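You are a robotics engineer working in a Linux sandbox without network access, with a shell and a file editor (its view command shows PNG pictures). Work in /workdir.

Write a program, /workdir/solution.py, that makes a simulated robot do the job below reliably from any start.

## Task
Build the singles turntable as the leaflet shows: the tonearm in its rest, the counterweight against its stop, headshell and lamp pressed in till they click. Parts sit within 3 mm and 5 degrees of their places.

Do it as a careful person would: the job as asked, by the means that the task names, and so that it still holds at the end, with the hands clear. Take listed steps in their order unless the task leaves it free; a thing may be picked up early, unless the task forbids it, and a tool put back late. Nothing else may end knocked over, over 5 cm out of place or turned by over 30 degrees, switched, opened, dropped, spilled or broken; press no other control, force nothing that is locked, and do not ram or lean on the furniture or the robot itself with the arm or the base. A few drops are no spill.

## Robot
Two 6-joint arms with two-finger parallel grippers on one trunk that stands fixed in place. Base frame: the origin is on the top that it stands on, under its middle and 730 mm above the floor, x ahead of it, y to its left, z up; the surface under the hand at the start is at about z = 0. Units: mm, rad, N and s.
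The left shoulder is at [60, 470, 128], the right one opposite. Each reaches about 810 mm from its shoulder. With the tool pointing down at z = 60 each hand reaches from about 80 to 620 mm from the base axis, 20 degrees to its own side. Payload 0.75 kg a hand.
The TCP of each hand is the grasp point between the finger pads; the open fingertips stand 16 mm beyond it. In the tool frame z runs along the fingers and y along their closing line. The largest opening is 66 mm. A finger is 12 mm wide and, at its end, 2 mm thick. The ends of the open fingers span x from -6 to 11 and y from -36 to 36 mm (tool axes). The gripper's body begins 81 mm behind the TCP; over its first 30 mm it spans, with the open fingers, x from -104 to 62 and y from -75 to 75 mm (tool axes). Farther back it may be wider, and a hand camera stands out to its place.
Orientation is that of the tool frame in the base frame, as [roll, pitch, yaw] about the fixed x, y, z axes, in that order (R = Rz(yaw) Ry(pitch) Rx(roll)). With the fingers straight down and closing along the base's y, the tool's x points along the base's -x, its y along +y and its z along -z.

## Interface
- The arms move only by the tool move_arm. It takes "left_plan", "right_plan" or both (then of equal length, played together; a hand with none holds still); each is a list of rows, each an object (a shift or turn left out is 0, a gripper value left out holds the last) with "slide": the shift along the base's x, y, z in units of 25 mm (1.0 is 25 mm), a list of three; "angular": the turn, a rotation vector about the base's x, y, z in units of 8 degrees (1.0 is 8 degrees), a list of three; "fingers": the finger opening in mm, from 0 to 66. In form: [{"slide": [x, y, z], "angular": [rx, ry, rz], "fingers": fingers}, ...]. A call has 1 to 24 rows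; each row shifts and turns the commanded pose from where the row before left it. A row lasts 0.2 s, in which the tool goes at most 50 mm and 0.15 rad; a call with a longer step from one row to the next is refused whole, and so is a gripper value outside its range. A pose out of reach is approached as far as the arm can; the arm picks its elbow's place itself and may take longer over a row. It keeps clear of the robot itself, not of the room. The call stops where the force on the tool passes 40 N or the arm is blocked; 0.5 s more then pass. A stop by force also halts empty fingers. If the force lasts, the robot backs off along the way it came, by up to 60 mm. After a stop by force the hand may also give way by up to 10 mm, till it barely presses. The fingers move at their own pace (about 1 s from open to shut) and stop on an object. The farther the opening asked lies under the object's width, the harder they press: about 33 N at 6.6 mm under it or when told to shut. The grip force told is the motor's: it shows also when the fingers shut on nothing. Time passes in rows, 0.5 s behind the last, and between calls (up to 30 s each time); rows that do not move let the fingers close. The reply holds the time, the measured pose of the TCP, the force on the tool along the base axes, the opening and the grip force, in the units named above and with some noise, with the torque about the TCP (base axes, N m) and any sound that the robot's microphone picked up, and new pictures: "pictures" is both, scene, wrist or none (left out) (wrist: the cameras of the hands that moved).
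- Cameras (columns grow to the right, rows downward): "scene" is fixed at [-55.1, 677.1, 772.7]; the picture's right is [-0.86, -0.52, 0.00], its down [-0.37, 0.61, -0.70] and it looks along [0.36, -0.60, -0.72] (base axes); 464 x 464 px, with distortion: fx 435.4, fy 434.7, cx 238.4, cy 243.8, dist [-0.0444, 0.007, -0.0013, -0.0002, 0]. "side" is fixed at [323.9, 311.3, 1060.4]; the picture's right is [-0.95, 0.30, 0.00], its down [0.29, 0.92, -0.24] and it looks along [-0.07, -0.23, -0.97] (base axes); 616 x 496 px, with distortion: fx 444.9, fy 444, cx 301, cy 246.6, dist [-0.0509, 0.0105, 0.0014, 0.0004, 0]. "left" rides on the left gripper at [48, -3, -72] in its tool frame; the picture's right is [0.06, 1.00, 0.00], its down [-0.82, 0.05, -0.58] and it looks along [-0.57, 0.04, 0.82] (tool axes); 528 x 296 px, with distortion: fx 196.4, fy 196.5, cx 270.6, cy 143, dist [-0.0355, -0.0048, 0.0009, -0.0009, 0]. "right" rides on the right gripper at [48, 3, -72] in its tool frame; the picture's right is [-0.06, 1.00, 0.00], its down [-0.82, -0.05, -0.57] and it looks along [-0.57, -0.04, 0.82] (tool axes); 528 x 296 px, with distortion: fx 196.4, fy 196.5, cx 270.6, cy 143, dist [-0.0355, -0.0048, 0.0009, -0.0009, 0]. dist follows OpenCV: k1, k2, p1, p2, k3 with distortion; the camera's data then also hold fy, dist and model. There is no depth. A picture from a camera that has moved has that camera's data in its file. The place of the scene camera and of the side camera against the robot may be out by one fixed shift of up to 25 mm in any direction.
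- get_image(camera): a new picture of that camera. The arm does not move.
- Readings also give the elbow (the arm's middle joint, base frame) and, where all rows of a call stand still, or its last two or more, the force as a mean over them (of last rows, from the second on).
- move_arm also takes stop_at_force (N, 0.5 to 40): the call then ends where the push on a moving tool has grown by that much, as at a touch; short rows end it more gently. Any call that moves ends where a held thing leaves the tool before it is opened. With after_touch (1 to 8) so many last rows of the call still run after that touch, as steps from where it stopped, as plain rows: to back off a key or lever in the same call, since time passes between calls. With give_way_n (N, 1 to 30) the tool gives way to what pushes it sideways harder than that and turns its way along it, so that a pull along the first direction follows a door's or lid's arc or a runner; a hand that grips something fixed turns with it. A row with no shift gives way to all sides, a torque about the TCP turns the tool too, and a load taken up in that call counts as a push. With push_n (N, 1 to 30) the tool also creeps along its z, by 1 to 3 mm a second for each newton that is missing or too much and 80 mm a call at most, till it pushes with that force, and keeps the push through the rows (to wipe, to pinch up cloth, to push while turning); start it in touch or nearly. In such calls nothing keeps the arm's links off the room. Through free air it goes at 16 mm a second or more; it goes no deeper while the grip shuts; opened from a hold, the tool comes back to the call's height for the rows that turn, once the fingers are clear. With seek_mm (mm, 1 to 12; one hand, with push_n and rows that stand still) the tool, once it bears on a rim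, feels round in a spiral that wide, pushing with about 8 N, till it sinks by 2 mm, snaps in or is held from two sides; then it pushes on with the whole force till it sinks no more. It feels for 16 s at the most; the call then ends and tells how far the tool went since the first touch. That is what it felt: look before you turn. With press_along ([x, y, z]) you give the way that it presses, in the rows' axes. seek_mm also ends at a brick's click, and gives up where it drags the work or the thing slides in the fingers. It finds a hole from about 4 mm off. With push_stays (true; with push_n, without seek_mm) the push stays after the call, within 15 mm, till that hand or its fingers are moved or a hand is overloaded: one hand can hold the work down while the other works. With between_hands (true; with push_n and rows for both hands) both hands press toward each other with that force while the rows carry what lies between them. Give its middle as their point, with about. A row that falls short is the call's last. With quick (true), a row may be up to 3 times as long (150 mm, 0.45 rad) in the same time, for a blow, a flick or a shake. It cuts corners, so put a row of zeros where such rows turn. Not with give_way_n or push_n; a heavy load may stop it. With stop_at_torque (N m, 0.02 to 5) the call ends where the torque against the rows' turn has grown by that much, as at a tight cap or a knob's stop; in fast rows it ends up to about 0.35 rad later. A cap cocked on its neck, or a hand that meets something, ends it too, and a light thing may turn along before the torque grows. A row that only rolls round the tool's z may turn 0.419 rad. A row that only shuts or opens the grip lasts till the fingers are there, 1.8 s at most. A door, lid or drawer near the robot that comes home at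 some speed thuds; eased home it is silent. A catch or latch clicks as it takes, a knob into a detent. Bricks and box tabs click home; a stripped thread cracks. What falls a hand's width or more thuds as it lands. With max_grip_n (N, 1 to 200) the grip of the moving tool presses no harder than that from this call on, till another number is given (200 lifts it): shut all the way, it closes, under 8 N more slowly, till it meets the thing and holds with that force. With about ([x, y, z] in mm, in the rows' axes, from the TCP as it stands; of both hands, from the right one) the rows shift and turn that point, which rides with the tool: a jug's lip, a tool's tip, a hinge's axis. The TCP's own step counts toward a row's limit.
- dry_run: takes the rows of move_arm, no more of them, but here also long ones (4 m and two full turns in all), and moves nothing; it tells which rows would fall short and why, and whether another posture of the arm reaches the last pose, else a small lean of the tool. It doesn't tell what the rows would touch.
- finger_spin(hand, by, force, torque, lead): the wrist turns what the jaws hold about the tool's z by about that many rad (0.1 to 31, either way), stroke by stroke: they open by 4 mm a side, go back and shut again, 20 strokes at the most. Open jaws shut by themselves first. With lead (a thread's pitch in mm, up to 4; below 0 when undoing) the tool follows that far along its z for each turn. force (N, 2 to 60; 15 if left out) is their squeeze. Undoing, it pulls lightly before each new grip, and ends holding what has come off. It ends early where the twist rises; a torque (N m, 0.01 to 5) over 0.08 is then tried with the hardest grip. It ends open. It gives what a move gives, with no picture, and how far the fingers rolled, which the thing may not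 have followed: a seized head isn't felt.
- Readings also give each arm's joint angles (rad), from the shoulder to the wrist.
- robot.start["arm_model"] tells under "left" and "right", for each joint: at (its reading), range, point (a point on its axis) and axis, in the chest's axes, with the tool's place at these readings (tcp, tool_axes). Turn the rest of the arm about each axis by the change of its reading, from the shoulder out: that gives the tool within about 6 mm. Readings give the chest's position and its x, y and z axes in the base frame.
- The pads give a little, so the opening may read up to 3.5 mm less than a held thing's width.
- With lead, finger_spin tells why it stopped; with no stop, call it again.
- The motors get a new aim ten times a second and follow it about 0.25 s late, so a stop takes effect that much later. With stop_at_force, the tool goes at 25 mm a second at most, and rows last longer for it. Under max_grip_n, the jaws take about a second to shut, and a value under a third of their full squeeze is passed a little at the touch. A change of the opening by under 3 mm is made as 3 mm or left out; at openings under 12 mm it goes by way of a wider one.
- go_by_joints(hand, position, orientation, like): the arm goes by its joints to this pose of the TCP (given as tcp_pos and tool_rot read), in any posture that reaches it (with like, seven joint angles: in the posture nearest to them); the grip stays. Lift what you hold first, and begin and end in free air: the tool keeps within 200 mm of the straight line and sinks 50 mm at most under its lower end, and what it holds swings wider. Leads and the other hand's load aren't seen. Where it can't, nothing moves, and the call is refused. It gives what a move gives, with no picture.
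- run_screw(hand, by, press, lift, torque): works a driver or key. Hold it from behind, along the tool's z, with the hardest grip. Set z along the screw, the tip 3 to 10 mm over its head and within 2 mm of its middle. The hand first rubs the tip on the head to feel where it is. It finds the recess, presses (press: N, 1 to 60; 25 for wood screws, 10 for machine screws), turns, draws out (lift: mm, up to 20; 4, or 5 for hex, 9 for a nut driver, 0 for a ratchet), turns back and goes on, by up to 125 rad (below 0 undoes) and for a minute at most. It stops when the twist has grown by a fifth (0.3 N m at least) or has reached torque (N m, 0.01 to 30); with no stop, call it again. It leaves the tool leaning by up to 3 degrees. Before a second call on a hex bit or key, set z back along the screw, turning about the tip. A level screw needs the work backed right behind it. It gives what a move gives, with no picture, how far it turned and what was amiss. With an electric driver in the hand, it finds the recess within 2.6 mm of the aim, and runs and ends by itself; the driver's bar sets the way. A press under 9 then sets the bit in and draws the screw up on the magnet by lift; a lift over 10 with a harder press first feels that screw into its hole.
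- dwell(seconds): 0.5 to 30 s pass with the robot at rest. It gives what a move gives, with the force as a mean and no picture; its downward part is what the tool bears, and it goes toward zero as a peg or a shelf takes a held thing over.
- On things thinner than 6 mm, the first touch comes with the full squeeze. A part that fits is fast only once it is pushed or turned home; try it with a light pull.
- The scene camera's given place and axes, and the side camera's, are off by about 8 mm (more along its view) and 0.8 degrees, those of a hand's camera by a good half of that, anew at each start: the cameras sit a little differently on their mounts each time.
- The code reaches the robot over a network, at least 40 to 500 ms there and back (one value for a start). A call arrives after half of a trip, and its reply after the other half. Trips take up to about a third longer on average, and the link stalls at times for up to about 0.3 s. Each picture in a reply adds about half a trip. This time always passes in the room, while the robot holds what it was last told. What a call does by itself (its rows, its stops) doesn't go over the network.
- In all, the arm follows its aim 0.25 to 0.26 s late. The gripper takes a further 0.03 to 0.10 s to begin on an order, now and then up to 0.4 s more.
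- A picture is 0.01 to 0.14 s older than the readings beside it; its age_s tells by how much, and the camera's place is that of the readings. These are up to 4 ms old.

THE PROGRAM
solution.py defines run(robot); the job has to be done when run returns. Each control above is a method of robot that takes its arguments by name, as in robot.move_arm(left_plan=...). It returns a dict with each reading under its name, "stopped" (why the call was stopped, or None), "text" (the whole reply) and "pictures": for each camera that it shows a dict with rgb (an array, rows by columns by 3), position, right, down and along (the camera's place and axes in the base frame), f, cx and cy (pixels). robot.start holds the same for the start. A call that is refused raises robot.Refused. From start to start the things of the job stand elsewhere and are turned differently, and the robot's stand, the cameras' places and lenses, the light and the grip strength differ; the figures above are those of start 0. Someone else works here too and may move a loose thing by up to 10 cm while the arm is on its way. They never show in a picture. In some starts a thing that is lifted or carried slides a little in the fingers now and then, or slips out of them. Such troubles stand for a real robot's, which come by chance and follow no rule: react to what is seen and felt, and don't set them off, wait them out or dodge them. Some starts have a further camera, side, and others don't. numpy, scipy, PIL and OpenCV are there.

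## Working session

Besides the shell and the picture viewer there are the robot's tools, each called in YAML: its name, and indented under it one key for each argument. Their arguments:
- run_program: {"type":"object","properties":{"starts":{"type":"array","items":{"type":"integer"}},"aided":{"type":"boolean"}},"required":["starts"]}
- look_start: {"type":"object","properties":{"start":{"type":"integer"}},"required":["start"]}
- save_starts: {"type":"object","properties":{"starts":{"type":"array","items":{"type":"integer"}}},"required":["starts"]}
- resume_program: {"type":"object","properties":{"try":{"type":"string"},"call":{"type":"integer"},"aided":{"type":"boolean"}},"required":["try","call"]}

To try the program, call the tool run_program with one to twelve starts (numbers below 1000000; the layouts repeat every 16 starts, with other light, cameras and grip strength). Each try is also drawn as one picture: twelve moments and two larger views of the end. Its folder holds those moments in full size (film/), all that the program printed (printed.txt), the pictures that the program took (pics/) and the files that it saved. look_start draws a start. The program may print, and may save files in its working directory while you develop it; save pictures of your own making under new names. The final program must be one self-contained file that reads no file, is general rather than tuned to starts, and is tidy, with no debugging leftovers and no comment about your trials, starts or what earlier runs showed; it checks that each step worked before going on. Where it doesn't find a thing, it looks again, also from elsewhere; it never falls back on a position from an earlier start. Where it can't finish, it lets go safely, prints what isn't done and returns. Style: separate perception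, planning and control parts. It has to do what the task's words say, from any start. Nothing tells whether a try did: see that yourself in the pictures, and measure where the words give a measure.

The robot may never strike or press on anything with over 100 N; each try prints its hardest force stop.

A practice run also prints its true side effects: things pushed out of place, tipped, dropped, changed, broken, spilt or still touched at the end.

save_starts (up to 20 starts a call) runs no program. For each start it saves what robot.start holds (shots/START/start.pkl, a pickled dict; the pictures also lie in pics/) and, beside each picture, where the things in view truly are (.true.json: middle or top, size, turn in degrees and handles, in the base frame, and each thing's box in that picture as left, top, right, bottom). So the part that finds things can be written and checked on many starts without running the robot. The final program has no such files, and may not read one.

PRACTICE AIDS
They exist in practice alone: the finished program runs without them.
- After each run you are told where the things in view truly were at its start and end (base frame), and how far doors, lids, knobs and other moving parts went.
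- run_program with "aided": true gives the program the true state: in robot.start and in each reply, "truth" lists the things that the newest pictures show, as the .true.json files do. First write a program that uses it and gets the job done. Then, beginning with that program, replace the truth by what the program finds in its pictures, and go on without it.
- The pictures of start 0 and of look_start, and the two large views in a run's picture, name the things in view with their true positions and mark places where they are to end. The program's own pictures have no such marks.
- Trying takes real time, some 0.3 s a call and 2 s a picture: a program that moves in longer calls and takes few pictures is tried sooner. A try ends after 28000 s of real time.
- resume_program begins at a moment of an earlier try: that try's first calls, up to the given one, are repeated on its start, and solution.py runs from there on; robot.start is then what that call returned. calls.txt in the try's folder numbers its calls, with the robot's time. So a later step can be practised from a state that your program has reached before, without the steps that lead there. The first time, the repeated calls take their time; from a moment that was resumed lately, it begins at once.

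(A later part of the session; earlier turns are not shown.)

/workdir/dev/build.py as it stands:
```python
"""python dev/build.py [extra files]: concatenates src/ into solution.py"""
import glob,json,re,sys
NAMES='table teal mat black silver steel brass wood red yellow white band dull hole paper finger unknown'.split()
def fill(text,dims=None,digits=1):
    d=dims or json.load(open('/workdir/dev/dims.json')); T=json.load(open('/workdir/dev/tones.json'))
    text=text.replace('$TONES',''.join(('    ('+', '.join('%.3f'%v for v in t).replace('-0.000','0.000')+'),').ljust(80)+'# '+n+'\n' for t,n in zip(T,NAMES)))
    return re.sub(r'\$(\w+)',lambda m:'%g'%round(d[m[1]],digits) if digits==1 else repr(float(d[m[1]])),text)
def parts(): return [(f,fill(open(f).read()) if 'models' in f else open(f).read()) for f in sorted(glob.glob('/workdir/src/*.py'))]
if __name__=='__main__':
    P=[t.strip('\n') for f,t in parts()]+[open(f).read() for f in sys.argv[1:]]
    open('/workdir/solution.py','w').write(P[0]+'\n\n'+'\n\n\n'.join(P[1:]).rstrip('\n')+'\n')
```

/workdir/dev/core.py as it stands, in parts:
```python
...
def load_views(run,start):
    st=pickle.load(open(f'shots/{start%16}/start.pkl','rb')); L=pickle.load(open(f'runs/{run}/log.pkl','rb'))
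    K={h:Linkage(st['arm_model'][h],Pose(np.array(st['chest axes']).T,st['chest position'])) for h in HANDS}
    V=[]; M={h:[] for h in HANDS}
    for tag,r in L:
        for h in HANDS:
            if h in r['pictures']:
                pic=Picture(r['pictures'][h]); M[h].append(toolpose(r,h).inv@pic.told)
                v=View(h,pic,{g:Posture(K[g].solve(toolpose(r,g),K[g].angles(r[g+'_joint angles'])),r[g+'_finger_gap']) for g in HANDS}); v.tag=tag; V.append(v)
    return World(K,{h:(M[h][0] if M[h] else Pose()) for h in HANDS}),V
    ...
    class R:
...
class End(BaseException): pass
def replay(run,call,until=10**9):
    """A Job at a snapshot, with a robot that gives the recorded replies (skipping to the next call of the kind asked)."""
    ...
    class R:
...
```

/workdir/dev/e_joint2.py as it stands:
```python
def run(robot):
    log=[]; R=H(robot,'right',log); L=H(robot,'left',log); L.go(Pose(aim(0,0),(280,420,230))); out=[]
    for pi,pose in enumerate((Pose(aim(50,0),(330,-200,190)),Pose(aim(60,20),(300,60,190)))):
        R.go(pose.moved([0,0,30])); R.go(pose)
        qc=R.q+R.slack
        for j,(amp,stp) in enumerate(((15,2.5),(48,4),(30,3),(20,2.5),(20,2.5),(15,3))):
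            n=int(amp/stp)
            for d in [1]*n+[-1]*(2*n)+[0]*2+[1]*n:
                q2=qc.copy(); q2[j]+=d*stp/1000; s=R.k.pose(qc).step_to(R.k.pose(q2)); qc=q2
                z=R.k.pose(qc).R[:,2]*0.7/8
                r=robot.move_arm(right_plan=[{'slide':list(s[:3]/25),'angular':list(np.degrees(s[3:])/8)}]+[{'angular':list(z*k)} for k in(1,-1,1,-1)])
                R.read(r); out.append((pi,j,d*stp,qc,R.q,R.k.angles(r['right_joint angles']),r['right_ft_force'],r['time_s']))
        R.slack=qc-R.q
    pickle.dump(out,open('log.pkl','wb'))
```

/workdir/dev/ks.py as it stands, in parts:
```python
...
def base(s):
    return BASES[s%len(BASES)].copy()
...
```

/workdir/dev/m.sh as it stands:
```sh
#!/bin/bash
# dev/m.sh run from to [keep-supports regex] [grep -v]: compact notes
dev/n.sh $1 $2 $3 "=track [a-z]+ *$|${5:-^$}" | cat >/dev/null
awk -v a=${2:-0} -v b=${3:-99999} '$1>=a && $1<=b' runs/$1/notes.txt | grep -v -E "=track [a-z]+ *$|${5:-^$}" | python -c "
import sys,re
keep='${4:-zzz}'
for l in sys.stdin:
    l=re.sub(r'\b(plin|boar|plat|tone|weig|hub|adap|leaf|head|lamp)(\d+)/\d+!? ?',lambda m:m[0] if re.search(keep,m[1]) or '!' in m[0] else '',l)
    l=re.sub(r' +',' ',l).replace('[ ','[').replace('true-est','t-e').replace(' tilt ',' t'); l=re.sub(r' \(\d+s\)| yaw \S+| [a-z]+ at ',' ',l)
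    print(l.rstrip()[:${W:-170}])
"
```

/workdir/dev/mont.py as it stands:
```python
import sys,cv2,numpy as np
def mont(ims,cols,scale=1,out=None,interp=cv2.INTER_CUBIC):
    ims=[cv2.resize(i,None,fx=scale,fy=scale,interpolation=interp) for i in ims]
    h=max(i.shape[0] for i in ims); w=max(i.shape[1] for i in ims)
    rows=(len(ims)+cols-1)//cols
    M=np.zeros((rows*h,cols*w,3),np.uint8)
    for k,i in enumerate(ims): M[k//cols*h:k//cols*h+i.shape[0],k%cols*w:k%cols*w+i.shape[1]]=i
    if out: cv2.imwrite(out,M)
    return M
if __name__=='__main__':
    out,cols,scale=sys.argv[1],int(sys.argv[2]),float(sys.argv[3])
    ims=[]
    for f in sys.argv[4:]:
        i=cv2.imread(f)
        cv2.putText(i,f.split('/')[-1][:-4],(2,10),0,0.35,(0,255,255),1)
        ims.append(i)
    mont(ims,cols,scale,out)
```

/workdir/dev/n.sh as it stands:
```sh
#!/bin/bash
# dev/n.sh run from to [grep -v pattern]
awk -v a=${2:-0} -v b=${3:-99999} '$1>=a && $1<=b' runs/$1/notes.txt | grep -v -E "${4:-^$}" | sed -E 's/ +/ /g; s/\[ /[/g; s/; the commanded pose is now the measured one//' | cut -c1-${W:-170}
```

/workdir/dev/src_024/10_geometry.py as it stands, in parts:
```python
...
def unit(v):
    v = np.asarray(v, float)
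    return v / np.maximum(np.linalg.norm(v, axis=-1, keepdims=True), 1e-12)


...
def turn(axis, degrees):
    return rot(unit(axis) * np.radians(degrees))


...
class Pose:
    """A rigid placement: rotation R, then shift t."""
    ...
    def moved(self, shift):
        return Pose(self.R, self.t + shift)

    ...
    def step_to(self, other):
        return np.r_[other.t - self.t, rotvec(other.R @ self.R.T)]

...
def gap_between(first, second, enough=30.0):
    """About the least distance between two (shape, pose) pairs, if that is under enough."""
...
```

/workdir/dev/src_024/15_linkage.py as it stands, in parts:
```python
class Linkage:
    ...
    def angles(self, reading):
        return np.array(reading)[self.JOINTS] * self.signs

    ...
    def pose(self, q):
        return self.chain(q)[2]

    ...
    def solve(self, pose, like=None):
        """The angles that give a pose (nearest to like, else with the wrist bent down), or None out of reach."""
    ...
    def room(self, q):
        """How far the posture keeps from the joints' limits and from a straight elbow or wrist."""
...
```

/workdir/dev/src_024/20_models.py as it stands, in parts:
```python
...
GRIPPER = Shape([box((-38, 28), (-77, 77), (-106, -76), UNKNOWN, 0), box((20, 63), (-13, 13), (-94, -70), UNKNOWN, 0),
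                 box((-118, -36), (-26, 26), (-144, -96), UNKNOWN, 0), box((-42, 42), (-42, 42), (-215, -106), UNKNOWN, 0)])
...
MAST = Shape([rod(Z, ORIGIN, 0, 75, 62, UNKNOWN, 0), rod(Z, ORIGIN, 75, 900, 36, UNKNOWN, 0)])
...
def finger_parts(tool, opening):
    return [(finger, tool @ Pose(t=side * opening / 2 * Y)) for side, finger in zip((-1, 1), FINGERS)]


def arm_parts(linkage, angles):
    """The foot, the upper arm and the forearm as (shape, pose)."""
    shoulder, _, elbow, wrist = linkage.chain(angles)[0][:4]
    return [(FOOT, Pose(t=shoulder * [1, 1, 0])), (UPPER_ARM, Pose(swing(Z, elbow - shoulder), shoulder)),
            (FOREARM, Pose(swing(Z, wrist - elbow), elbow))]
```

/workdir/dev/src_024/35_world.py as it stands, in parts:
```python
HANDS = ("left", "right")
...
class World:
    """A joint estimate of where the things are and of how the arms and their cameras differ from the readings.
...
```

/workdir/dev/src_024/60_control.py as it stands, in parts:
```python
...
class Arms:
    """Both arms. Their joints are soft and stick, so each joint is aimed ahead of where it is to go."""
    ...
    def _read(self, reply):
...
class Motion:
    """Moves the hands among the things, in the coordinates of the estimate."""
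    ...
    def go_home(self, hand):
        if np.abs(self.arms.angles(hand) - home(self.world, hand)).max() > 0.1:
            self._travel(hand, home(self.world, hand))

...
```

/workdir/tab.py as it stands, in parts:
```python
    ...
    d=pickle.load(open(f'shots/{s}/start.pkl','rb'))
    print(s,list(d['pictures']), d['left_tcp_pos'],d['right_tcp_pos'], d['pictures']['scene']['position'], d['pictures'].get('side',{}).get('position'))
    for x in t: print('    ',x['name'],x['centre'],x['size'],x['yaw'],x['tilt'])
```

run_program:
  starts: [112,118,123,124,122,125,114,117,113,115,119,126]
  aided: true

```text
start 112: the program ran to its end; ended at 830 s after 360 calls; force stops 0; side effects: none; picture: runs/024_start112/film.png
truly, at the start (base frame, mm): spoked platter middle [340.0, 432.0, 12.0], turned 85.0 degrees; spindle hub middle [498.0, -243.0, 39.0], turned -92.0 degrees; tonearm middle [376.0, -308.0, 45.0], turned -78.0 degrees; centre adapter middle [159.0, -10.0, 8.0], turned 97.0 degrees; counterweight middle [413.0, -229.0, 32.0], turned -78.0 degrees; headshell middle [274.0, -258.0, 35.0], turned -78.0 degrees; stylus lamp middle [320.0, -232.0, 24.0], turned 74.0 degrees; turntable plinth middle [325.0, 100.0, 54.0], turned -90.0 degrees; turntable leaflet middle [599.0, 160.0, 133.0], turned -96.0 degrees; parts board middle [343.0, -238.0, 31.0], turned -78.0 degrees
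truly, at the end (base frame, mm): spoked platter middle [330.0, 140.0, 66.0], turned 45.0 degrees; spindle hub middle [330.0, 140.0, 61.0], turned -38.0 degrees; tonearm middle [358.0, -5.0, 91.0], turned -90.0 degrees; centre adapter middle [330.0, 140.0, 86.0], turned 72.0 degrees; counterweight middle [426.0, -5.0, 101.0], turned 90.0 degrees; headshell middle [253.0, -4.0, 97.0], turned -90.0 degrees; stylus lamp middle [228.0, 65.0, 71.0], turned -70.0 degrees; parts board middle [343.0, -238.0, 31.0], turned -78.0 degrees; turntable plinth middle [325.0, 100.0, 54.0], turned -90.0 degrees
Trouble: the tonearm does not seem to sit right.
Trouble: the fingers have not got hold of the tonearm.
The turntable is built.

start 118: the program ran to its end; ended at 920 s after 377 calls; force stops 0; side effects: none; picture: runs/024_start118/film.png
truly, at the start (base frame, mm): spoked platter middle [212.0, 316.0, 12.0], turned 175.0 degrees; spindle hub middle [330.0, -145.0, 39.0], turned 84.0 degrees; tonearm middle [190.0, -322.0, 45.0], turned -97.0 degrees; centre adapter middle [440.0, -221.0, 8.0], turned 130.0 degrees; counterweight middle [250.0, -259.0, 32.0], turned -97.0 degrees; headshell middle [110.0, -242.0, 35.0], turned -97.0 degrees; stylus lamp middle [140.0, -150.0, 24.0], turned -22.0 degrees; parts board middle [182.0, -245.0, 31.0], turned -97.0 degrees; turntable leaflet middle [573.0, 126.0, 133.0], turned -95.0 degrees
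truly, at the end (base frame, mm): spoked platter middle [280.0, 91.0, 66.0], turned 121.0 degrees; spindle hub middle [280.0, 90.0, 61.0], turned 109.0 degrees; tonearm middle [308.0, -55.0, 91.0], turned -90.0 degrees; centre adapter middle [280.0, 90.0, 86.0], turned 45.0 degrees; counterweight middle [377.0, -55.0, 101.0], turned -90.0 degrees; headshell middle [204.0, -54.0, 97.0], turned -90.0 degrees; stylus lamp middle [179.0, 15.0, 71.0], turned -64.0 degrees; parts board middle [181.0, -246.0, 31.0], turned -97.0 degrees
Trouble: the headshell has not gone onto its seat.
The turntable is built.

start 123: the program ran to its end; ended at 834 s after 312 calls; force stops 0; side effects: none; picture: runs/024_start123/film.png
truly, at the start (base frame, mm): spoked platter middle [290.0, 367.0, 12.0], turned 145.0 degrees; spindle hub middle [59.0, -223.0, 39.0], turned 5.0 degrees; tonearm middle [286.0, -391.0, 45.0], turned -81.0 degrees; centre adapter middle [394.0, -120.0, 8.0], turned 165.0 degrees; counterweight middle [328.0, -315.0, 32.0], turned -81.0 degrees; headshell middle [188.0, -335.0, 35.0], turned -81.0 degrees; stylus lamp middle [274.0, -193.0, 7.0], turned 98.0 degrees; turntable plinth middle [225.0, 0.0, 54.0], turned -90.0 degrees; parts board middle [258.0, -319.0, 31.0], turned -81.0 degrees; turntable leaflet middle [555.0, -81.0, 133.0], turned -92.0 degrees
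truly, at the end (base frame, mm): spoked platter middle [230.0, 41.0, 66.0], turned 120.0 degrees; spindle hub middle [230.0, 40.0, 61.0], turned -20.0 degrees; tonearm middle [257.0, -105.0, 91.0], turned -90.0 degrees; centre adapter middle [230.0, 40.0, 86.0], turned -82.0 degrees; counterweight middle [326.0, -105.0, 101.0], turned -90.0 degrees; headshell middle [153.0, -104.0, 97.0], turned -90.0 degrees; stylus lamp middle [128.0, -35.0, 71.0], turned -135.0 degrees; parts board middle [258.0, -320.0, 31.0], turned -81.0 degrees
Trouble: the lamp does not seem to sit right.
The turntable is built.

start 124: the program ran to its end; ended at 759 s after 296 calls; force stops 0; side effects: none; picture: runs/024_start124/film.png
truly, at the start (base frame, mm): spoked platter middle [355.0, 379.0, 12.0], turned -16.0 degrees; spindle hub middle [403.0, -351.0, 39.0], turned 94.0 degrees; tonearm middle [386.0, -263.0, 45.0], turned -85.0 degrees; centre adapter middle [207.0, -106.0, 8.0], turned -178.0 degrees; counterweight middle [432.0, -190.0, 32.0], turned -85.0 degrees; headshell middle [291.0, -202.0, 35.0], turned -85.0 degrees; stylus lamp middle [330.0, -124.0, 23.0], turned -34.0 degrees; turntable plinth middle [325.0, 100.0, 54.0], turned -90.0 degrees; parts board middle [362.0, -190.0, 31.0], turned -85.0 degrees; turntable leaflet middle [609.0, 170.0, 133.0], turned -93.0 degrees
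truly, at the end (base frame, mm): spoked platter middle [332.0, 140.0, 66.0], turned -58.0 degrees; spindle hub middle [333.0, 140.0, 61.0], turned -115.0 degrees; tonearm middle [364.0, -5.0, 91.0], turned -88.0 degrees; centre adapter middle [333.0, 139.0, 86.0], turned 155.0 degrees; counterweight middle [432.0, -3.0, 101.0], turned 92.0 degrees; headshell middle [260.0, -8.0, 97.0], turned -88.0 degrees; stylus lamp middle [233.0, 62.0, 71.0], turned 137.0 degrees; parts board middle [362.0, -190.0, 31.0], turned -85.0 degrees; turntable plinth middle [329.0, 99.0, 54.0], turned -89.0 degrees
The turntable is built.

start 122: the program ran to its end; ended at 1160 s after 448 calls; force stops 0; side effects: none; picture: runs/024_start122/film.png
truly, at the start (base frame, mm): spoked platter middle [330.0, 375.0, 12.0], turned 8.0 degrees; spindle hub middle [364.0, -175.0, 36.0], turned -68.0 degrees; tonearm middle [266.0, -314.0, 45.0], turned -90.0 degrees; centre adapter middle [69.0, -117.0, 8.0], turned -46.0 degrees; counterweight middle [319.0, -245.0, 32.0], turned -90.0 degrees; headshell middle [177.0, -245.0, 35.0], turned -90.0 degrees; stylus lamp middle [214.0, -169.0, 23.0], turned -11.0 degrees; turntable plinth middle [225.0, 100.0, 54.0], turned -90.0 degrees; parts board middle [249.0, -239.0, 31.0], turned -90.0 degrees; turntable leaflet middle [557.0, 129.0, 133.0], turned -87.0 degrees
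truly, at the end (base frame, mm): spoked platter middle [229.0, 140.0, 66.0], turned -60.0 degrees; spindle hub middle [230.0, 140.0, 61.0], turned -117.0 degrees; tonearm middle [257.0, -5.0, 91.0], turned -90.0 degrees; centre adapter middle [230.0, 140.0, 86.0], turned -152.0 degrees; counterweight middle [326.0, -5.0, 101.0], turned -90.0 degrees; headshell middle [153.0, -4.0, 97.0], turned -90.0 degrees; stylus lamp middle [128.0, 65.0, 71.0], turned -1.0 degrees; parts board middle [249.0, -239.0, 31.0], turned -90.0 degrees; turntable plinth middle [225.0, 100.0, 54.0], turned -90.0 degrees
Trouble: the hub has slipped out of the fingers.
Trouble: the lamp or its seat has shifted.
Trouble: the lamp or its seat has shifted.
Trouble: the lamp does not seem to sit right.
Trouble: the lamp does not seem to sit right.
Trouble: the lamp does not seem to sit right.
The turntable is built.

start 125: the program ran to its end; ended at 566 s after 260 calls; force stops 0; side effects: none; picture: runs/024_start125/film.png
truly, at the start (base frame, mm): spoked platter middle [224.0, 260.0, 12.0], turned -115.0 degrees; spindle hub middle [336.0, -559.0, 39.0], turned 90.0 degrees; tonearm middle [342.0, -480.0, 45.0], turned -90.0 degrees; centre adapter middle [173.0, -313.0, 8.0], turned 59.0 degrees; counterweight middle [395.0, -411.0, 32.0], turned -90.0 degrees; headshell middle [254.0, -410.0, 35.0], turned -90.0 degrees; stylus lamp middle [308.0, -396.0, 24.0], turned -31.0 degrees; parts board middle [325.0, -405.0, 31.0], turned -90.0 degrees; turntable plinth middle [325.0, -100.0, 54.0], turned -90.0 degrees
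truly, at the end (base frame, mm): spoked platter middle [330.0, -60.0, 66.0], turned -150.0 degrees; spindle hub middle [330.0, -60.0, 61.0], turned 147.0 degrees; tonearm middle [357.0, -205.0, 91.0], turned -90.0 degrees; centre adapter middle [330.0, -60.0, 86.0], turned 89.0 degrees; counterweight middle [426.0, -205.0, 101.0], turned -90.0 degrees; headshell middle [253.0, -204.0, 97.0], turned -90.0 degrees; stylus lamp middle [228.0, -135.0, 71.0], turned 131.0 degrees; parts board middle [325.0, -405.0, 31.0], turned -90.0 degrees; turntable plinth middle [325.0, -100.0, 54.0], turned -90.0 degrees
The turntable is built.

start 114: the program ran to its end; ended at 747 s after 319 calls; force stops 0; side effects: none; picture: runs/024_start114/film.png
truly, at the start (base frame, mm): spoked platter middle [155.0, 270.0, 12.0], turned -92.0 degrees; spindle hub middle [442.0, -92.0, 39.0], turned 60.0 degrees; tonearm middle [324.0, -465.0, 45.0], turned -84.0 degrees; centre adapter middle [319.0, -230.0, 8.0], turned -167.0 degrees; counterweight middle [369.0, -391.0, 32.0], turned -84.0 degrees; headshell middle [228.0, -405.0, 35.0], turned -84.0 degrees; stylus lamp middle [268.0, -314.0, 23.0], turned -73.0 degrees; parts board middle [299.0, -393.0, 31.0], turned -84.0 degrees; turntable plinth middle [275.0, -50.0, 54.0], turned -90.0 degrees
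truly, at the end (base frame, mm): spoked platter middle [280.0, -10.0, 66.0], turned -105.0 degrees; spindle hub middle [280.0, -10.0, 61.0], turned -168.0 degrees; tonearm middle [308.0, -155.0, 91.0], turned -90.0 degrees; centre adapter middle [280.0, -10.0, 86.0], turned 61.0 degrees; counterweight middle [376.0, -155.0, 101.0], turned -90.0 degrees; headshell middle [203.0, -154.0, 97.0], turned -90.0 degrees; stylus lamp middle [178.0, -85.0, 71.0], turned -176.0 degrees; parts board middle [299.0, -393.0, 31.0], turned -84.0 degrees
Trouble: the hub has slipped out of the fingers.
The turntable is built.

start 117: the program ran to its end; ended at 811 s after 292 calls; force stops 0; side effects: none; picture: runs/024_start117/film.png
truly, at the start (base frame, mm): spoked platter middle [289.0, 458.0, 12.0], turned -6.0 degrees; spindle hub middle [164.0, -204.0, 39.0], turned -75.0 degrees; tonearm middle [428.0, -312.0, 45.0], turned -79.0 degrees; centre adapter middle [282.0, -331.0, 18.0], turned -10.0 degrees; counterweight middle [466.0, -234.0, 32.0], turned -79.0 degrees; headshell middle [327.0, -259.0, 35.0], turned -79.0 degrees; stylus lamp middle [352.0, -196.0, 24.0], turned 23.0 degrees; turntable plinth middle [325.0, 100.0, 54.0], turned -90.0 degrees; parts board middle [397.0, -241.0, 31.0], turned -79.0 degrees; turntable leaflet middle [605.0, 133.0, 133.0], turned -95.0 degrees
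truly, at the end (base frame, mm): spoked platter middle [330.0, 141.0, 66.0], turned -46.0 degrees; spindle hub middle [330.0, 140.0, 61.0], turned 163.0 degrees; tonearm middle [358.0, -5.0, 91.0], turned -90.0 degrees; centre adapter middle [329.0, 140.0, 86.0], turned -134.0 degrees; counterweight middle [426.0, -5.0, 101.0], turned 90.0 degrees; headshell middle [253.0, -4.0, 97.0], turned -90.0 degrees; stylus lamp middle [228.0, 65.0, 71.0], turned -141.0 degrees; parts board middle [397.0, -241.0, 31.0], turned -79.0 degrees; turntable plinth middle [325.0, 100.0, 54.0], turned -90.0 degrees
The turntable is built.

start 113: the program ran to its end; ended at 815 s after 344 calls; force stops 0; side effects: none; picture: runs/024_start113/film.png
truly, at the start (base frame, mm): spoked platter middle [295.0, 387.0, 12.0], turned -83.0 degrees; spindle hub middle [89.0, -98.0, 39.0], turned 179.0 degrees; tonearm middle [242.0, -280.0, 45.0], turned -90.0 degrees; centre adapter middle [237.0, -346.0, 8.0], turned -163.0 degrees; counterweight middle [295.0, -211.0, 32.0], turned -90.0 degrees; headshell middle [154.0, -210.0, 35.0], turned -90.0 degrees; stylus lamp middle [206.0, -124.0, 24.0], turned -90.0 degrees; turntable plinth middle [225.0, 100.0, 54.0], turned -90.0 degrees; parts board middle [225.0, -205.0, 31.0], turned -90.0 degrees; turntable leaflet middle [537.0, 23.0, 133.0], turned -83.0 degrees
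truly, at the end (base frame, mm): spoked platter middle [230.0, 140.0, 66.0], turned -150.0 degrees; spindle hub middle [230.0, 140.0, 61.0], turned -3.0 degrees; tonearm middle [257.0, -5.0, 91.0], turned -90.0 degrees; centre adapter middle [230.0, 140.0, 86.0], turned 153.0 degrees; counterweight middle [326.0, -5.0, 101.0], turned -90.0 degrees; headshell middle [153.0, -4.0, 97.0], turned -90.0 degrees; stylus lamp middle [128.0, 65.0, 71.0], turned -65.0 degrees; parts board middle [225.0, -206.0, 31.0], turned -90.0 degrees; turntable plinth middle [225.0, 100.0, 54.0], turned -90.0 degrees
The turntable is built.

start 115: the program ran to its end; ended at 665 s after 283 calls; force stops 0; side effects: none; picture: runs/024_start115/film.png
truly, at the start (base frame, mm): spoked platter middle [247.0, 395.0, 12.0], turned -104.0 degrees; spindle hub middle [495.0, 38.0, 39.0], turned -77.0 degrees; tonearm middle [333.0, -307.0, 45.0], turned -86.0 degrees; centre adapter middle [482.0, -122.0, 8.0], turned -91.0 degrees; counterweight middle [381.0, -234.0, 32.0], turned -86.0 degrees; headshell middle [240.0, -243.0, 35.0], turned -86.0 degrees; stylus lamp middle [270.0, -79.0, 8.0], turned -171.0 degrees; turntable plinth middle [325.0, 100.0, 54.0], turned -90.0 degrees; parts board middle [311.0, -233.0, 31.0], turned -86.0 degrees; turntable leaflet middle [664.0, 54.0, 133.0], turned -92.0 degrees
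truly, at the end (base frame, mm): spoked platter middle [330.0, 140.0, 66.0], turned -134.0 degrees; spindle hub middle [330.0, 140.0, 61.0], turned -93.0 degrees; tonearm middle [358.0, -5.0, 91.0], turned -90.0 degrees; centre adapter middle [330.0, 140.0, 86.0], turned -74.0 degrees; counterweight middle [426.0, -5.0, 101.0], turned 90.0 degrees; headshell middle [253.0, -4.0, 97.0], turned -90.0 degrees; stylus lamp middle [228.0, 65.0, 71.0], turned -29.0 degrees; parts board middle [311.0, -234.0, 31.0], turned -86.0 degrees; turntable plinth middle [325.0, 100.0, 54.0], turned -90.0 degrees
The turntable is built.

start 119: the program ran to its end; ended at 220 s after 78 calls; force stops 0; side effects: none; picture: runs/024_start119/film.png
truly, at the start (base frame, mm): spoked platter middle [240.0, 385.0, 12.0], turned 81.0 degrees; spindle hub middle [112.0, -300.0, 39.0], turned 65.0 degrees; tonearm middle [302.0, -349.0, 45.0], turned -77.0 degrees; centre adapter middle [391.0, -233.0, 17.0], turned 174.0 degrees; counterweight middle [338.0, -269.0, 32.0], turned -77.0 degrees; headshell middle [200.0, -301.0, 35.0], turned -77.0 degrees; stylus lamp middle [209.0, -175.0, 21.0], turned 106.0 degrees; turntable plinth middle [275.0, 50.0, 54.0], turned -90.0 degrees; parts board middle [268.0, -280.0, 31.0], turned -77.0 degrees; turntable leaflet middle [544.0, 35.0, 133.0], turned -86.0 degrees
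truly, at the end (base frame, mm): spoked platter middle [240.0, 385.0, 12.0], turned 81.0 degrees; spindle hub middle [107.0, -317.0, 26.0], turned 53.0 degrees; tonearm middle [302.0, -349.0, 45.0], turned -77.0 degrees; centre adapter middle [391.0, -233.0, 17.0], turned 174.0 degrees; counterweight middle [338.0, -269.0, 32.0], turned -77.0 degrees; headshell middle [200.0, -301.0, 35.0], turned -77.0 degrees; stylus lamp middle [209.0, -175.0, 21.0], turned 106.0 degrees; parts board middle [268.0, -280.0, 31.0], turned -77.0 degrees
Trouble: the fingers have not got hold of the hub.
Trouble: the right arm has not got to where it was sent.
Trouble: the right arm has not got to where it was sent.
Trouble: the right arm has not got to where it was sent.
Trouble: the right arm has not got to where it was sent.
Trouble: the right arm has not got to where it was sent.
Trouble: the right arm has not got to where it was sent.
Trouble: the right arm has not got to where it was sent.
Trouble: the right arm has not got to where it was sent.
Trouble: the right arm has not got to where it was sent.
Trouble: the right arm has not got to where it was sent.
Trouble: the right arm has not got to where it was sent.
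Trouble: the right arm has not got to where it was sent.
Not done: hub, platter, adapter, tonearm, weight, headshell, lamp.

start 126: the program ran to its end; ended at 1063 s after 374 calls; force stops 0; side effects: none; picture: runs/024_start126/film.png
truly, at the start (base frame, mm): spoked platter middle [339.0, 394.0, 12.0], turned -47.0 degrees; spindle hub middle [510.0, -81.0, 25.0], turned 108.0 degrees; tonearm middle [428.0, -276.0, 45.0], turned -70.0 degrees; centre adapter middle [401.0, -343.0, 8.0], turned 102.0 degrees; counterweight middle [454.0, -193.0, 32.0], turned -70.0 degrees; headshell middle [321.0, -240.0, 35.0], turned -70.0 degrees; stylus lamp middle [358.0, -125.0, 24.0], turned -46.0 degrees; turntable plinth middle [325.0, 100.0, 54.0], turned -90.0 degrees; parts board middle [387.0, -211.0, 31.0], turned -70.0 degrees; turntable leaflet middle [670.0, 113.0, 133.0], turned -89.0 degrees
truly, at the end (base frame, mm): spoked platter middle [330.0, 139.0, 66.0], turned -44.0 degrees; spindle hub middle [330.0, 140.0, 61.0], turned -126.0 degrees; tonearm middle [356.0, -5.0, 91.0], turned -91.0 degrees; centre adapter middle [330.0, 139.0, 86.0], turned 30.0 degrees; counterweight middle [425.0, -6.0, 101.0], turned 89.0 degrees; headshell middle [252.0, -4.0, 97.0], turned -91.0 degrees; stylus lamp middle [227.0, 65.0, 71.0], turned 127.0 degrees; parts board middle [386.0, -211.0, 31.0], turned -70.0 degrees; turntable plinth middle [324.0, 100.0, 54.0], turned -90.0 degrees
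The turntable is built.
```

```bash
cd /workdir && W=220 dev/m.sh 024_start119 20 999 hub | head -60; sed -n 36,80p runs/024_start119/calls.txt | cut -c1-200
```

```text
 25 =sight plinth [m6064 s0.75/1274 o2.9] [m6062 s0.75/1272 o2.9] [m5572 s0.60/1284 o2.7] 10s
 25 =sight board [m2690 s0.69/390 o2.8] [m1952 s0.55/376 o2.0] [m1603 s0.28/354 o1.8] 15s
 25 =sight leaflet [m1657 s0.73/92 o0.9] [m1656 s0.73/92 o0.9] [m1656 s0.73/92 o0.9] 22s
 25 =sight platter [m235 s0.81/399 o0.5] [m235 s0.81/400 o0.5] [m234 s0.80/401 o0.5] 29s
 25 =sight hub [m80 s0.72/89 o1.6] [m79 s0.72/89 o1.6] [m70 s0.60/96 o1.6] 33s
 25 =sight adapter [m56 s0.61/112 o1.5] [m48 s0.56/108 o1.5] [m46 s0.55/108 o1.5] 31s
 25 =sight lamp [m-57 s0.12/68 o0.2] [m-60 s0.11/80 o0.3] [m-62 s0.11/85 o0.2] 29s
 25 fit hub
 25 locate hub
 28 =look right
 30 =look right
 30 =sight hub [m465 s0.81/198 o2.5] [m465 s0.81/198 o2.5] [m465 s0.81/198 o2.5] 10s
 30 =locate hub [116.9 -298.9 39. ] t0.4 t-e [-4.9 -1.1 -0. ] t0
 30 =sits hub False aside 427.3 short -23.0 t0.4 [116.9 -298.9 39. ] t0.4 t-e [-4.9 -1.1 -0. ] t0
 30 take hub
 30 =choose_grip hub <right w50 d8 lean20 op66 c1.2> 12s
 30 grasp hub
 33 =look right hub77/106
 35 =look right hub75/136
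 36 >> right hand out of reach, approached as far as the arm can: row 4 (row 4: the arm would meet the robot's body; short by 3.0 mm and 0.0 rad)
 40 =home_in right 10.76 7s
 43 UNABLE grasp hub : the fingers have not got hold of the hub
 43 fit hub
 43 locate plinth
 45 UNABLE locate plinth : the right arm has not got to where it was sent
 45 fit hub
 45 locate plinth
 47 =look left
 48 UNABLE locate plinth : the right arm has not got to where it was sent
 48 fit hub
 48 locate plinth
 50 =look left
 52 =look left
 52 =sight plinth [m3169 s0.80/298 o3.0] [m3168 s0.80/298 o3.0] [m2552 s0.47/357 o2.2] 7s
 52 =locate plinth [280.3 54.1 53.3] t0.0 t-e [-5.3 -4.1 0.7] t0
 52 locate hub
 55 UNABLE locate hub : the right arm has not got to where it was sent
 55 fit hub
 55 locate plinth
 56 UNABLE locate plinth : the right arm has not got to where it was sent
 56 fit hub
 56 locate plinth
 57 UNABLE locate plinth : the right arm has not got to where it was sent
 57 fit hub
 57 locate plinth
 59 =look left
 61 =look left
 61 =sight plinth [m3164 s0.81/299 o3.0] [m3164 s0.81/298 o3.0] [m3163 s0.81/298 o3.0] 6s
 61 =locate plinth [280.3 54.1 53.3] t0.0 t-e [-5.3 -4.1 0.7] t0
 61 locate hub
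 64 UNABLE locate hub : the right arm has not got to where it was sent
 64 fit hub
 64 locate plinth
 65 UNABLE locate plinth : the right arm has not got to where it was sent
 65 fit hub
 65 locate plinth
 67 =look left
 68 UNABLE locate plinth : the right arm has not got to where it was sent
 68 fit hub
 68 locate plinth
36 104.5 s move_arm
37 106.0 s move_arm
38 108.0 s move_arm
39 110.0 s move_arm
40 111.6 s move_arm
41 113.0 s move_arm
42 114.4 s move_arm
43 117.4 s move_arm
44 123.2 s move_arm
45 124.9 s move_arm
46 130.1 s move_arm
47 130.2 s get_image
48 132.3 s move_arm
49 134.3 s move_arm
50 134.4 s get_image
51 138.3 s move_arm
52 138.4 s get_image
53 147.6 s move_arm
54 148.4 s move_arm
55 152.0 s move_arm
56 155.9 s move_arm
57 158.1 s move_arm
58 163.2 s move_arm
59 163.3 s get_image
60 167.2 s move_arm
61 167.3 s get_image
62 176.0 s move_arm
63 176.8 s move_arm
64 180.8 s move_arm
65 184.8 s move_arm
66 189.9 s move_arm
67 189.9 s get_image
68 192.0 s move_arm
69 194.1 s move_arm
70 194.2 s get_image
71 198.2 s move_arm
72 198.3 s get_image
73 207.0 s move_arm
74 207.8 s move_arm
75 211.9 s move_arm
76 215.7 s move_arm
77 217.8 s move_arm
78 219.6 s move_arm
```

View /workdir/runs/024_start119/film.png

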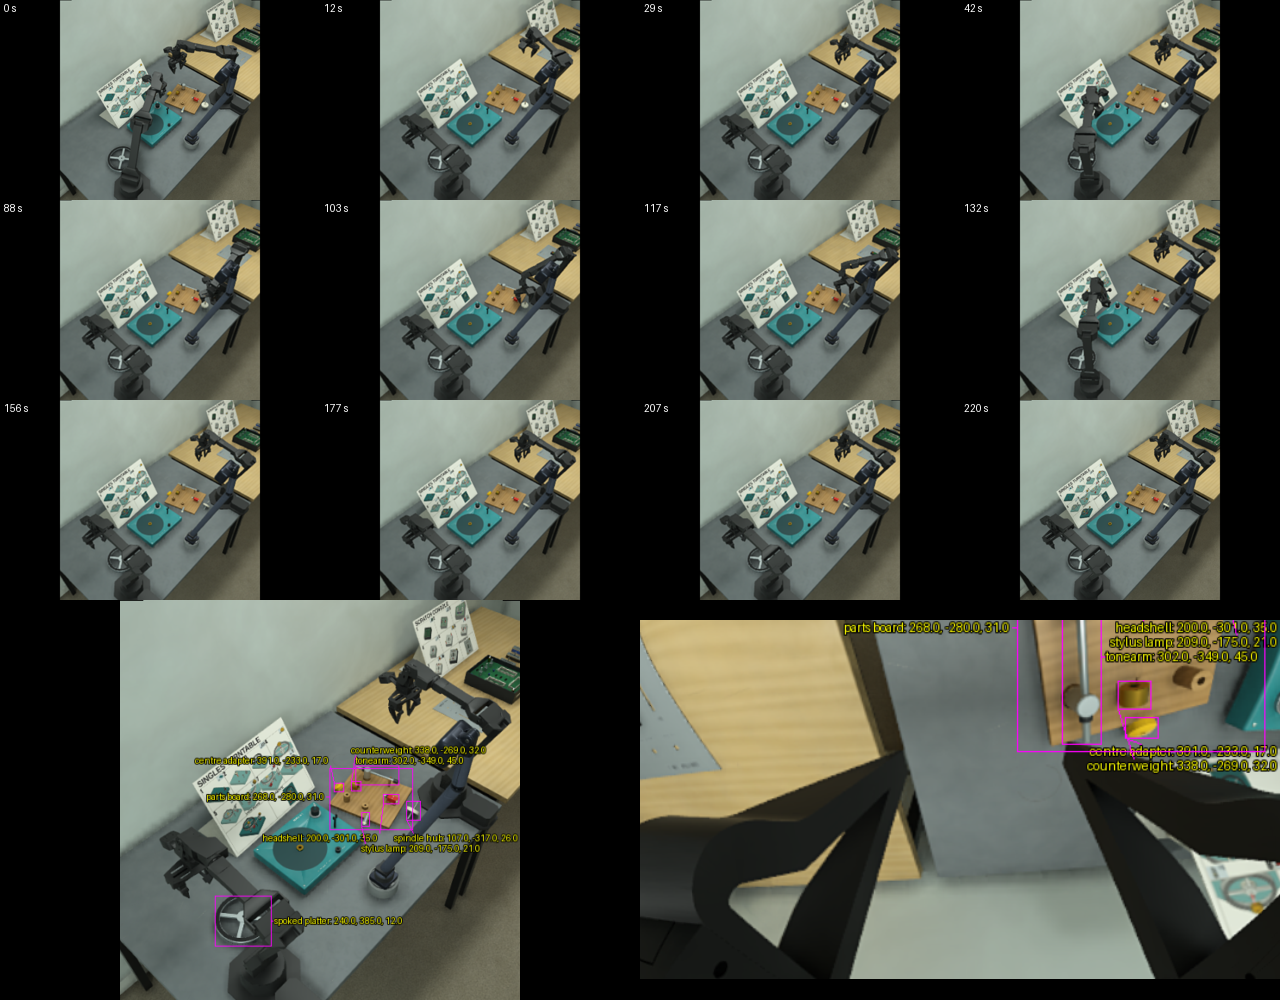

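```bash
cd /workdir && export OMP_NUM_THREADS=1 OPENBLAS_NUM_THREADS=1 && cat > dev/f1.py <<'E'
from core import *
J,extra=replay('024_start119',25)
log=J.log
n,k,r=log[36]; print({a:b for a,b in r.items() if a not in('truth','pictures','text')}); print(r['text'][:900]); print(len(k['right_plan']))
for c in (35,36,37,38,39,40,41,43,44,45):
    r=log[c][2]
    if 'right_tcp_pos' not in r: continue
    J.arms._read(r); a=J.arms.angles('right'); L=J.arms.linkages['right']; T=L.pose(a)
    foot,upper,fore=arm_parts(L,a)
    print(c,T.t,T.R[:,2],T.R[:,0],a,'grip-foot %.1f grip-upper %.1f fore-foot %.1f fingers-foot %.1f grip-mast %.1f'%(gap_between((GRIPPER,T),foot,100),gap_between((GRIPPER,T),upper,100),gap_between(fore,foot,100),min(gap_between(p,foot,100) for p in finger_parts(T,66)),gap_between((GRIPPER,T),(MAST,Pose()),100)))
E
python dev/f1.py; grep -h ">>" runs/0*/notes.txt | grep -v -E "heard|tool went since" | cut -c1-220 | sed -E 's/^ *[0-9]+ +//; s/[0-9.]+/N/g' | sort | uniq -c | sort -rn | head -20
```

```text
{'stopped': None, 'time_s': 104.5, 'left_tcp_pos': [286.7, 471.4, 237.1], 'left_tool_rot': [3.14, -0.002, -3.14], 'left_ft_force': [2.8, -0.6, -0.1], 'left_ft_torque': [-0.05, -0.05, -0.01], 'left_finger_gap': 66.0, 'left_grasp_force': 0.0, 'left_joint angles': [-0.003, -0.436, 0.0, 1.967, -0.002, 1.613, -0.003], 'left_elbow': [-12.9, 469.8, 424.9], 'right_tcp_pos': [115.8, -309.1, 52.8], 'right_tool_rot': [3.107, 0.34, -0.499], 'right_ft_force': [0.8, -0.4, 4.5], 'right_ft_torque': [-0.18, 0.1, 0.09], 'right_finger_gap': 65.6, 'right_grasp_force': 0.0, 'right_joint angles': [0.855, -0.375, 0.0, 2.623, 0.377, 1.038, -2.012], 'right_elbow': [24.0, -510.9, 429.0], 'right hand out of reach, approached as far as the arm can': "row 4 (row 4: the arm would meet the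 robot's body; short by 3.0 mm and 0.0 rad)", "right joints allow a turn about the tool's z of": [2.967, -1.047], 'chest position': [0.2, -0.0, 128.0], 'chest axes': [[1.0, 0.0, 0.0], [0.0, 1.0, 0.0], [0.0, 0.0, 1.0]]}
time_s: 104.5
left_tcp_pos: [286.7, 471.4, 237.1]
left_tool_rot: [3.14, -0.002, -3.14]
left_ft_force: [2.8, -0.6, -0.1]
left_ft_torque: [-0.05, -0.05, -0.01]
left_finger_gap: 66.0
left_grasp_force: 0.0
left_joint angles: [-0.003, -0.436, 0.0, 1.967, -0.002, 1.613, -0.003]
left_elbow: [-12.9, 469.8, 424.9]
right_tcp_pos: [115.8, -309.1, 52.8]
right_tool_rot: [3.107, 0.34, -0.499]
right_ft_force: [0.8, -0.4, 4.5]
right_ft_torque: [-0.18, 0.1, 0.09]
right_finger_gap: 65.6
right_grasp_force: 0.0
right_joint angles: [0.855, -0.375, 0.0, 2.623, 0.377, 1.038, -2.012]
right_elbow: [24.0, -510.9, 429.0]
right hand out of reach, approached as far as the arm can: row 4 (row 4: the arm would meet the robot's body; short by 3.0 mm and 0.0 rad)
right joints allow a turn about the tool's z of: [2.967, -1.047]
chest position: [0.2, -0.0, 128.0]
chest axes: [[1.0, 0.0, 0.0], [0.0, 1.0, 0.0], [0.0, 0.0, 1
7
36 [ 115.8 -309.1   52.8] [-0.31  0.13 -0.94] [ 0.83 -0.45 -0.33] [ 0.86 -0.38  2.62  0.38  1.04 -2.01] grip-foot 8.6 grip-upper 34.9 fore-foot 89.5 fingers-foot 13.0 grip-mast 100.0
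37 [ 113.9 -310.5   53. ] [-0.32  0.12 -0.94] [ 0.83 -0.44 -0.34] [ 0.85 -0.38  2.63  0.38  1.05 -2.02] grip-foot 7.2 grip-upper 33.5 fore-foot 89.1 fingers-foot 11.6 grip-mast 100.0
38 [ 113.8 -311.5   53.2] [-0.32  0.12 -0.94] [ 0.82 -0.45 -0.34] [ 0.85 -0.38  2.63  0.38  1.05 -2.02] grip-foot 6.6 grip-upper 32.9 fore-foot 89.1 fingers-foot 11.5 grip-mast 100.0
39 [ 111.  -313.2   53.9] [-0.34  0.11 -0.93] [ 0.82 -0.45 -0.35] [ 0.85 -0.38  2.63  0.38  1.07 -2.02] grip-foot 4.7 grip-upper 31.2 fore-foot 89.0 fingers-foot 9.3 grip-mast 100.0
40 [ 109.7 -314.1   54.2] [-0.34  0.11 -0.93] [ 0.82 -0.45 -0.36] [ 0.85 -0.38  2.63  0.38  1.08 -2.02] grip-foot 3.9 grip-upper 30.4 fore-foot 89.0 fingers-foot 8.7 grip-mast 100.0
41 [ 109.5 -311.4   55.1] [-0.34  0.12 -0.93] [ 0.82 -0.44 -0.35] [ 0.86 -0.38  2.63  0.39  1.07 -2.02] grip-foot 5.2 grip-upper 31.6 fore-foot 89.3 fingers-foot 10.0 grip-mast 100.0
43 [ 135.7 -322.4  127.4] [-0.33  0.12 -0.94] [ 0.83 -0.44 -0.35] [ 0.72 -0.5   2.43  0.32  1.4  -2.03] grip-foot 37.6 grip-upper 44.3 fore-foot 100.0 fingers-foot 19.3 grip-mast 100.0
44 [ 290.8 -447.1  238.5] [-0.05  0.03 -1.  ] [-0.94 -0.33  0.04] [ 0.07 -0.39  1.93  0.04  1.65 -0.26] grip-foot 100.0 grip-upper 100.0 fore-foot 100.0 fingers-foot 100.0 grip-mast 100.0
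45 [ 300.  -473.1  255. ] [-0.03 -0.01 -1.  ] [-1.    0.    0.03] [-0.01 -0.37  1.86 -0.01  1.68 -0.01] grip-foot 100.0 grip-upper 100.0 fore-foot 100.0 fingers-foot 100.0 grip-mast 100.0
     38 >>  right joints allow a turn about the tool's z of: [N, -N]
     37 >>  left joints allow a turn about the tool's z of: [N, -N]
      9 >> row N (right hand): the held thing left the tool 
      4 >>  stops so far: N, the hardest at N N
      2 >> row N (left hand): the held thing left the tool 
      2 >>  right hand out of reach, approached as far as the arm can: row N (row N: the arm would meet the robot's body; short by N mm and N rad)
```

```bash
cd /workdir && export OMP_NUM_THREADS=1 OPENBLAS_NUM_THREADS=1 && cat > dev/selfcheck.py <<'E'
import pickle
def run(robot):
    A=Arms(robot); W=World(A.linkages,A.mounts); M=Motion(A,W)
    for h in HANDS: M.go_home(h)
    rng=np.random.default_rng(3); out=[]
    hand='right'; L=A.linkages[hand]; start=L.pose(A.aims[hand])
    while len(out)<500:
        mast=len(out)>=380
        c=np.zeros(3) if mast else L.base.t*[1,1,0]
        ang=rng.uniform(-110,20) if mast else rng.uniform(-20,110); r=rng.uniform(60,230) if mast else rng.uniform(110,260)
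        T=Pose(turn(Z,rng.uniform(0,360))@turn(Y,180-rng.uniform(0,55))@turn(Z,rng.uniform(0,360)),c+turn(Z,ang)@X*r+Z*rng.uniform(15,130))
        a=L.solve(T)
        if L.room(a)<0.04: continue
        foot,upper,fore=arm_parts(L,a); body=(MAST,Pose()) if mast else foot
        g=[gap_between((GRIPPER,T),body,60),min(gap_between(p,body,60) for p in finger_parts(T,66)),gap_between((GRIPPER,T),upper,60),gap_between(fore,body,60)]
        if not -5<min(g)<35: continue
        a0=A.aims[hand]; mid=L.solve(T.moved(120*Z+unit((T.t-c)*[1,1,0])*80),a)
        if mid is None: continue
        poses=[start]+[L.pose(a0+(mid-a0)*s) for s in (1/3,2/3,1)]+[T]
        rows=[{"slide":(s[:3]/25).tolist(),"angular":(np.degrees(s[3:])/8).tolist()} for s in (p.step_to(q) for p,q in zip(poses,poses[1:]))]
        try: t=robot.dry_run(right_plan=rows)['text']
        except robot.Refused as e: t='REF '+str(e)
        out.append((mast,a,g,t))
    pickle.dump(out,open('self.pkl','wb'))
E
python dev/build.py dev/selfcheck.py
```

```text
(no output)
```

run_program:
  starts: [7]
  aided: true

```text
start 7: the program ran to its end; ended at 90 s after 504 calls; force stops 0; side effects: none; picture: runs/025_start7/film.png
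truly, at the start (base frame, mm): spoked platter middle [240.0, 385.0, 12.0], turned 81.0 degrees; spindle hub middle [112.0, -300.0, 39.0], turned 65.0 degrees; tonearm middle [302.0, -349.0, 45.0], turned -77.0 degrees; centre adapter middle [391.0, -233.0, 17.0], turned 174.0 degrees; counterweight middle [338.0, -269.0, 32.0], turned -77.0 degrees; headshell middle [200.0, -301.0, 35.0], turned -77.0 degrees; stylus lamp middle [209.0, -175.0, 21.0], turned 106.0 degrees; turntable plinth middle [275.0, 50.0, 54.0], turned -90.0 degrees; turntable leaflet middle [544.0, 35.0, 133.0], turned -86.0 degrees; parts board middle [268.0, -280.0, 31.0], turned -77.0 degrees
truly, at the end (base frame, mm): spoked platter middle [240.0, 385.0, 12.0], turned 81.0 degrees; spindle hub middle [112.0, -300.0, 39.0], turned 65.0 degrees; tonearm middle [302.0, -349.0, 45.0], turned -77.0 degrees; centre adapter middle [391.0, -233.0, 17.0], turned 174.0 degrees; counterweight middle [338.0, -269.0, 32.0], turned -77.0 degrees; headshell middle [200.0, -301.0, 35.0], turned -77.0 degrees; stylus lamp middle [209.0, -175.0, 21.0], turned 106.0 degrees; parts board middle [268.0, -280.0, 31.0], turned -77.0 degrees
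```

```bash
cd /workdir && export OMP_NUM_THREADS=1 OPENBLAS_NUM_THREADS=1 && cat > dev/f2.py <<'E'
from core import *
import re,collections
O=pickle.load(open('runs/025_start7/self.pkl','rb'))
print(collections.Counter(re.sub(r'[\d.]+','N',t)[:230] for *_,t in O).most_common(6))
for mast in (0,1):
    R=[(g,'body' in t,t) for m,a,g,t in O if m==mast]
    print('mast',mast,len(R),sum(b for _,b,_ in R))
    for k,name in enumerate(('gripper','fingers','upper','fore')):
        own=[(g[k],b) for g,b,_ in R if all(g[j]>(25 if j!=1 else 12) for j in range(4) if j!=k)]
        print(name,'short:',np.round(sorted([x for x,b in own if b])[::-1][:12]),' free:',np.round(sorted([x for x,b in own if not b])[:12]))
    print(sorted([np.round(g).tolist() for g,b,_ in R if b],key=lambda g:-min(g))[:12])
E
python dev/f2.py
```

```text
[('every row is in reach', 449), ("right hand would fall short: row N (row N: the arm would meet the robot's body; short by N mm and N rad; no clear posture reaches the last pose from here)", 15), ('right hand would fall short: row N, N (row N: joint N at its end (N is at the shoulder); short by N mm and N rad; another posture of the arm reaches the last pose)', 8), ("right hand would fall short: row N (row N: the arm would meet the robot's body; short by N mm and N rad; no clear posture reaches the last pose from here; it does with the tool turned by [-N, N, -N] rad about the base axes)", 6), ("right hand would fall short: row N (row N: the arm would meet the robot's body; short by N mm and N rad; no clear posture reaches the last pose from here; it does with the tool turned by [-N, -N, -N] rad about the base axes)", 6), ("right hand would fall short: row N (row N: the arm would meet the robot's body; short by N mm and N rad; no clear posture reaches the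 last pose from here; it does with the tool turned by [-N, -N, N] rad about the base axes)", 5)]
mast 0 380 41
gripper short: [46. 43. 33. 15. 12. 11.  9.  6.]  free: [-2. -0.  1.  1.  1.  1.  5.  6.  7.  8.  8.  8.]
fingers short: [22. 20. 13.  9.  8. -0.]  free: [-5. -4. -1. -1.  1.  1.  2.  2.  2.  3.  6.  6.]
upper short: [46. 46. 37.]  free: [-3.  4. 14. 15. 16. 17. 19. 21. 22. 24. 24. 26.]
fore short: [60. 60. 60.]  free: [46. 51. 51. 57. 59. 60. 60. 60. 60. 60. 60. 60.]
[[43.0, 22.0, 46.0, 60.0], [46.0, 20.0, 37.0, 60.0], [15.0, 18.0, 35.0, 60.0], [33.0, 13.0, 46.0, 60.0], [12.0, 18.0, 30.0, 60.0], [11.0, 40.0, 43.0, 56.0], [28.0, 9.0, 40.0, 60.0], [9.0, 17.0, 35.0, 48.0], [10.0, 8.0, 21.0, 28.0], [39.0, 8.0, 42.0, 60.0], [14.0, 8.0, 32.0, 60.0], [19.0, 7.0, 29.0, 60.0]]
mast 1 120 0
gripper short: []  free: [-4. -2.  2.  3.  5.  8.  9. 11. 11. 12. 12. 12.]
fingers short: []  free: [-1.  4.  5. 13. 13. 13. 13. 15. 16. 16. 17. 18.]
upper short: []  free: [60. 60. 60. 60. 60. 60. 60. 60. 60. 60. 60. 60.]
fore short: []  free: [43. 55. 58. 58. 60. 60. 60. 60. 60. 60. 60. 60.]
[]
```

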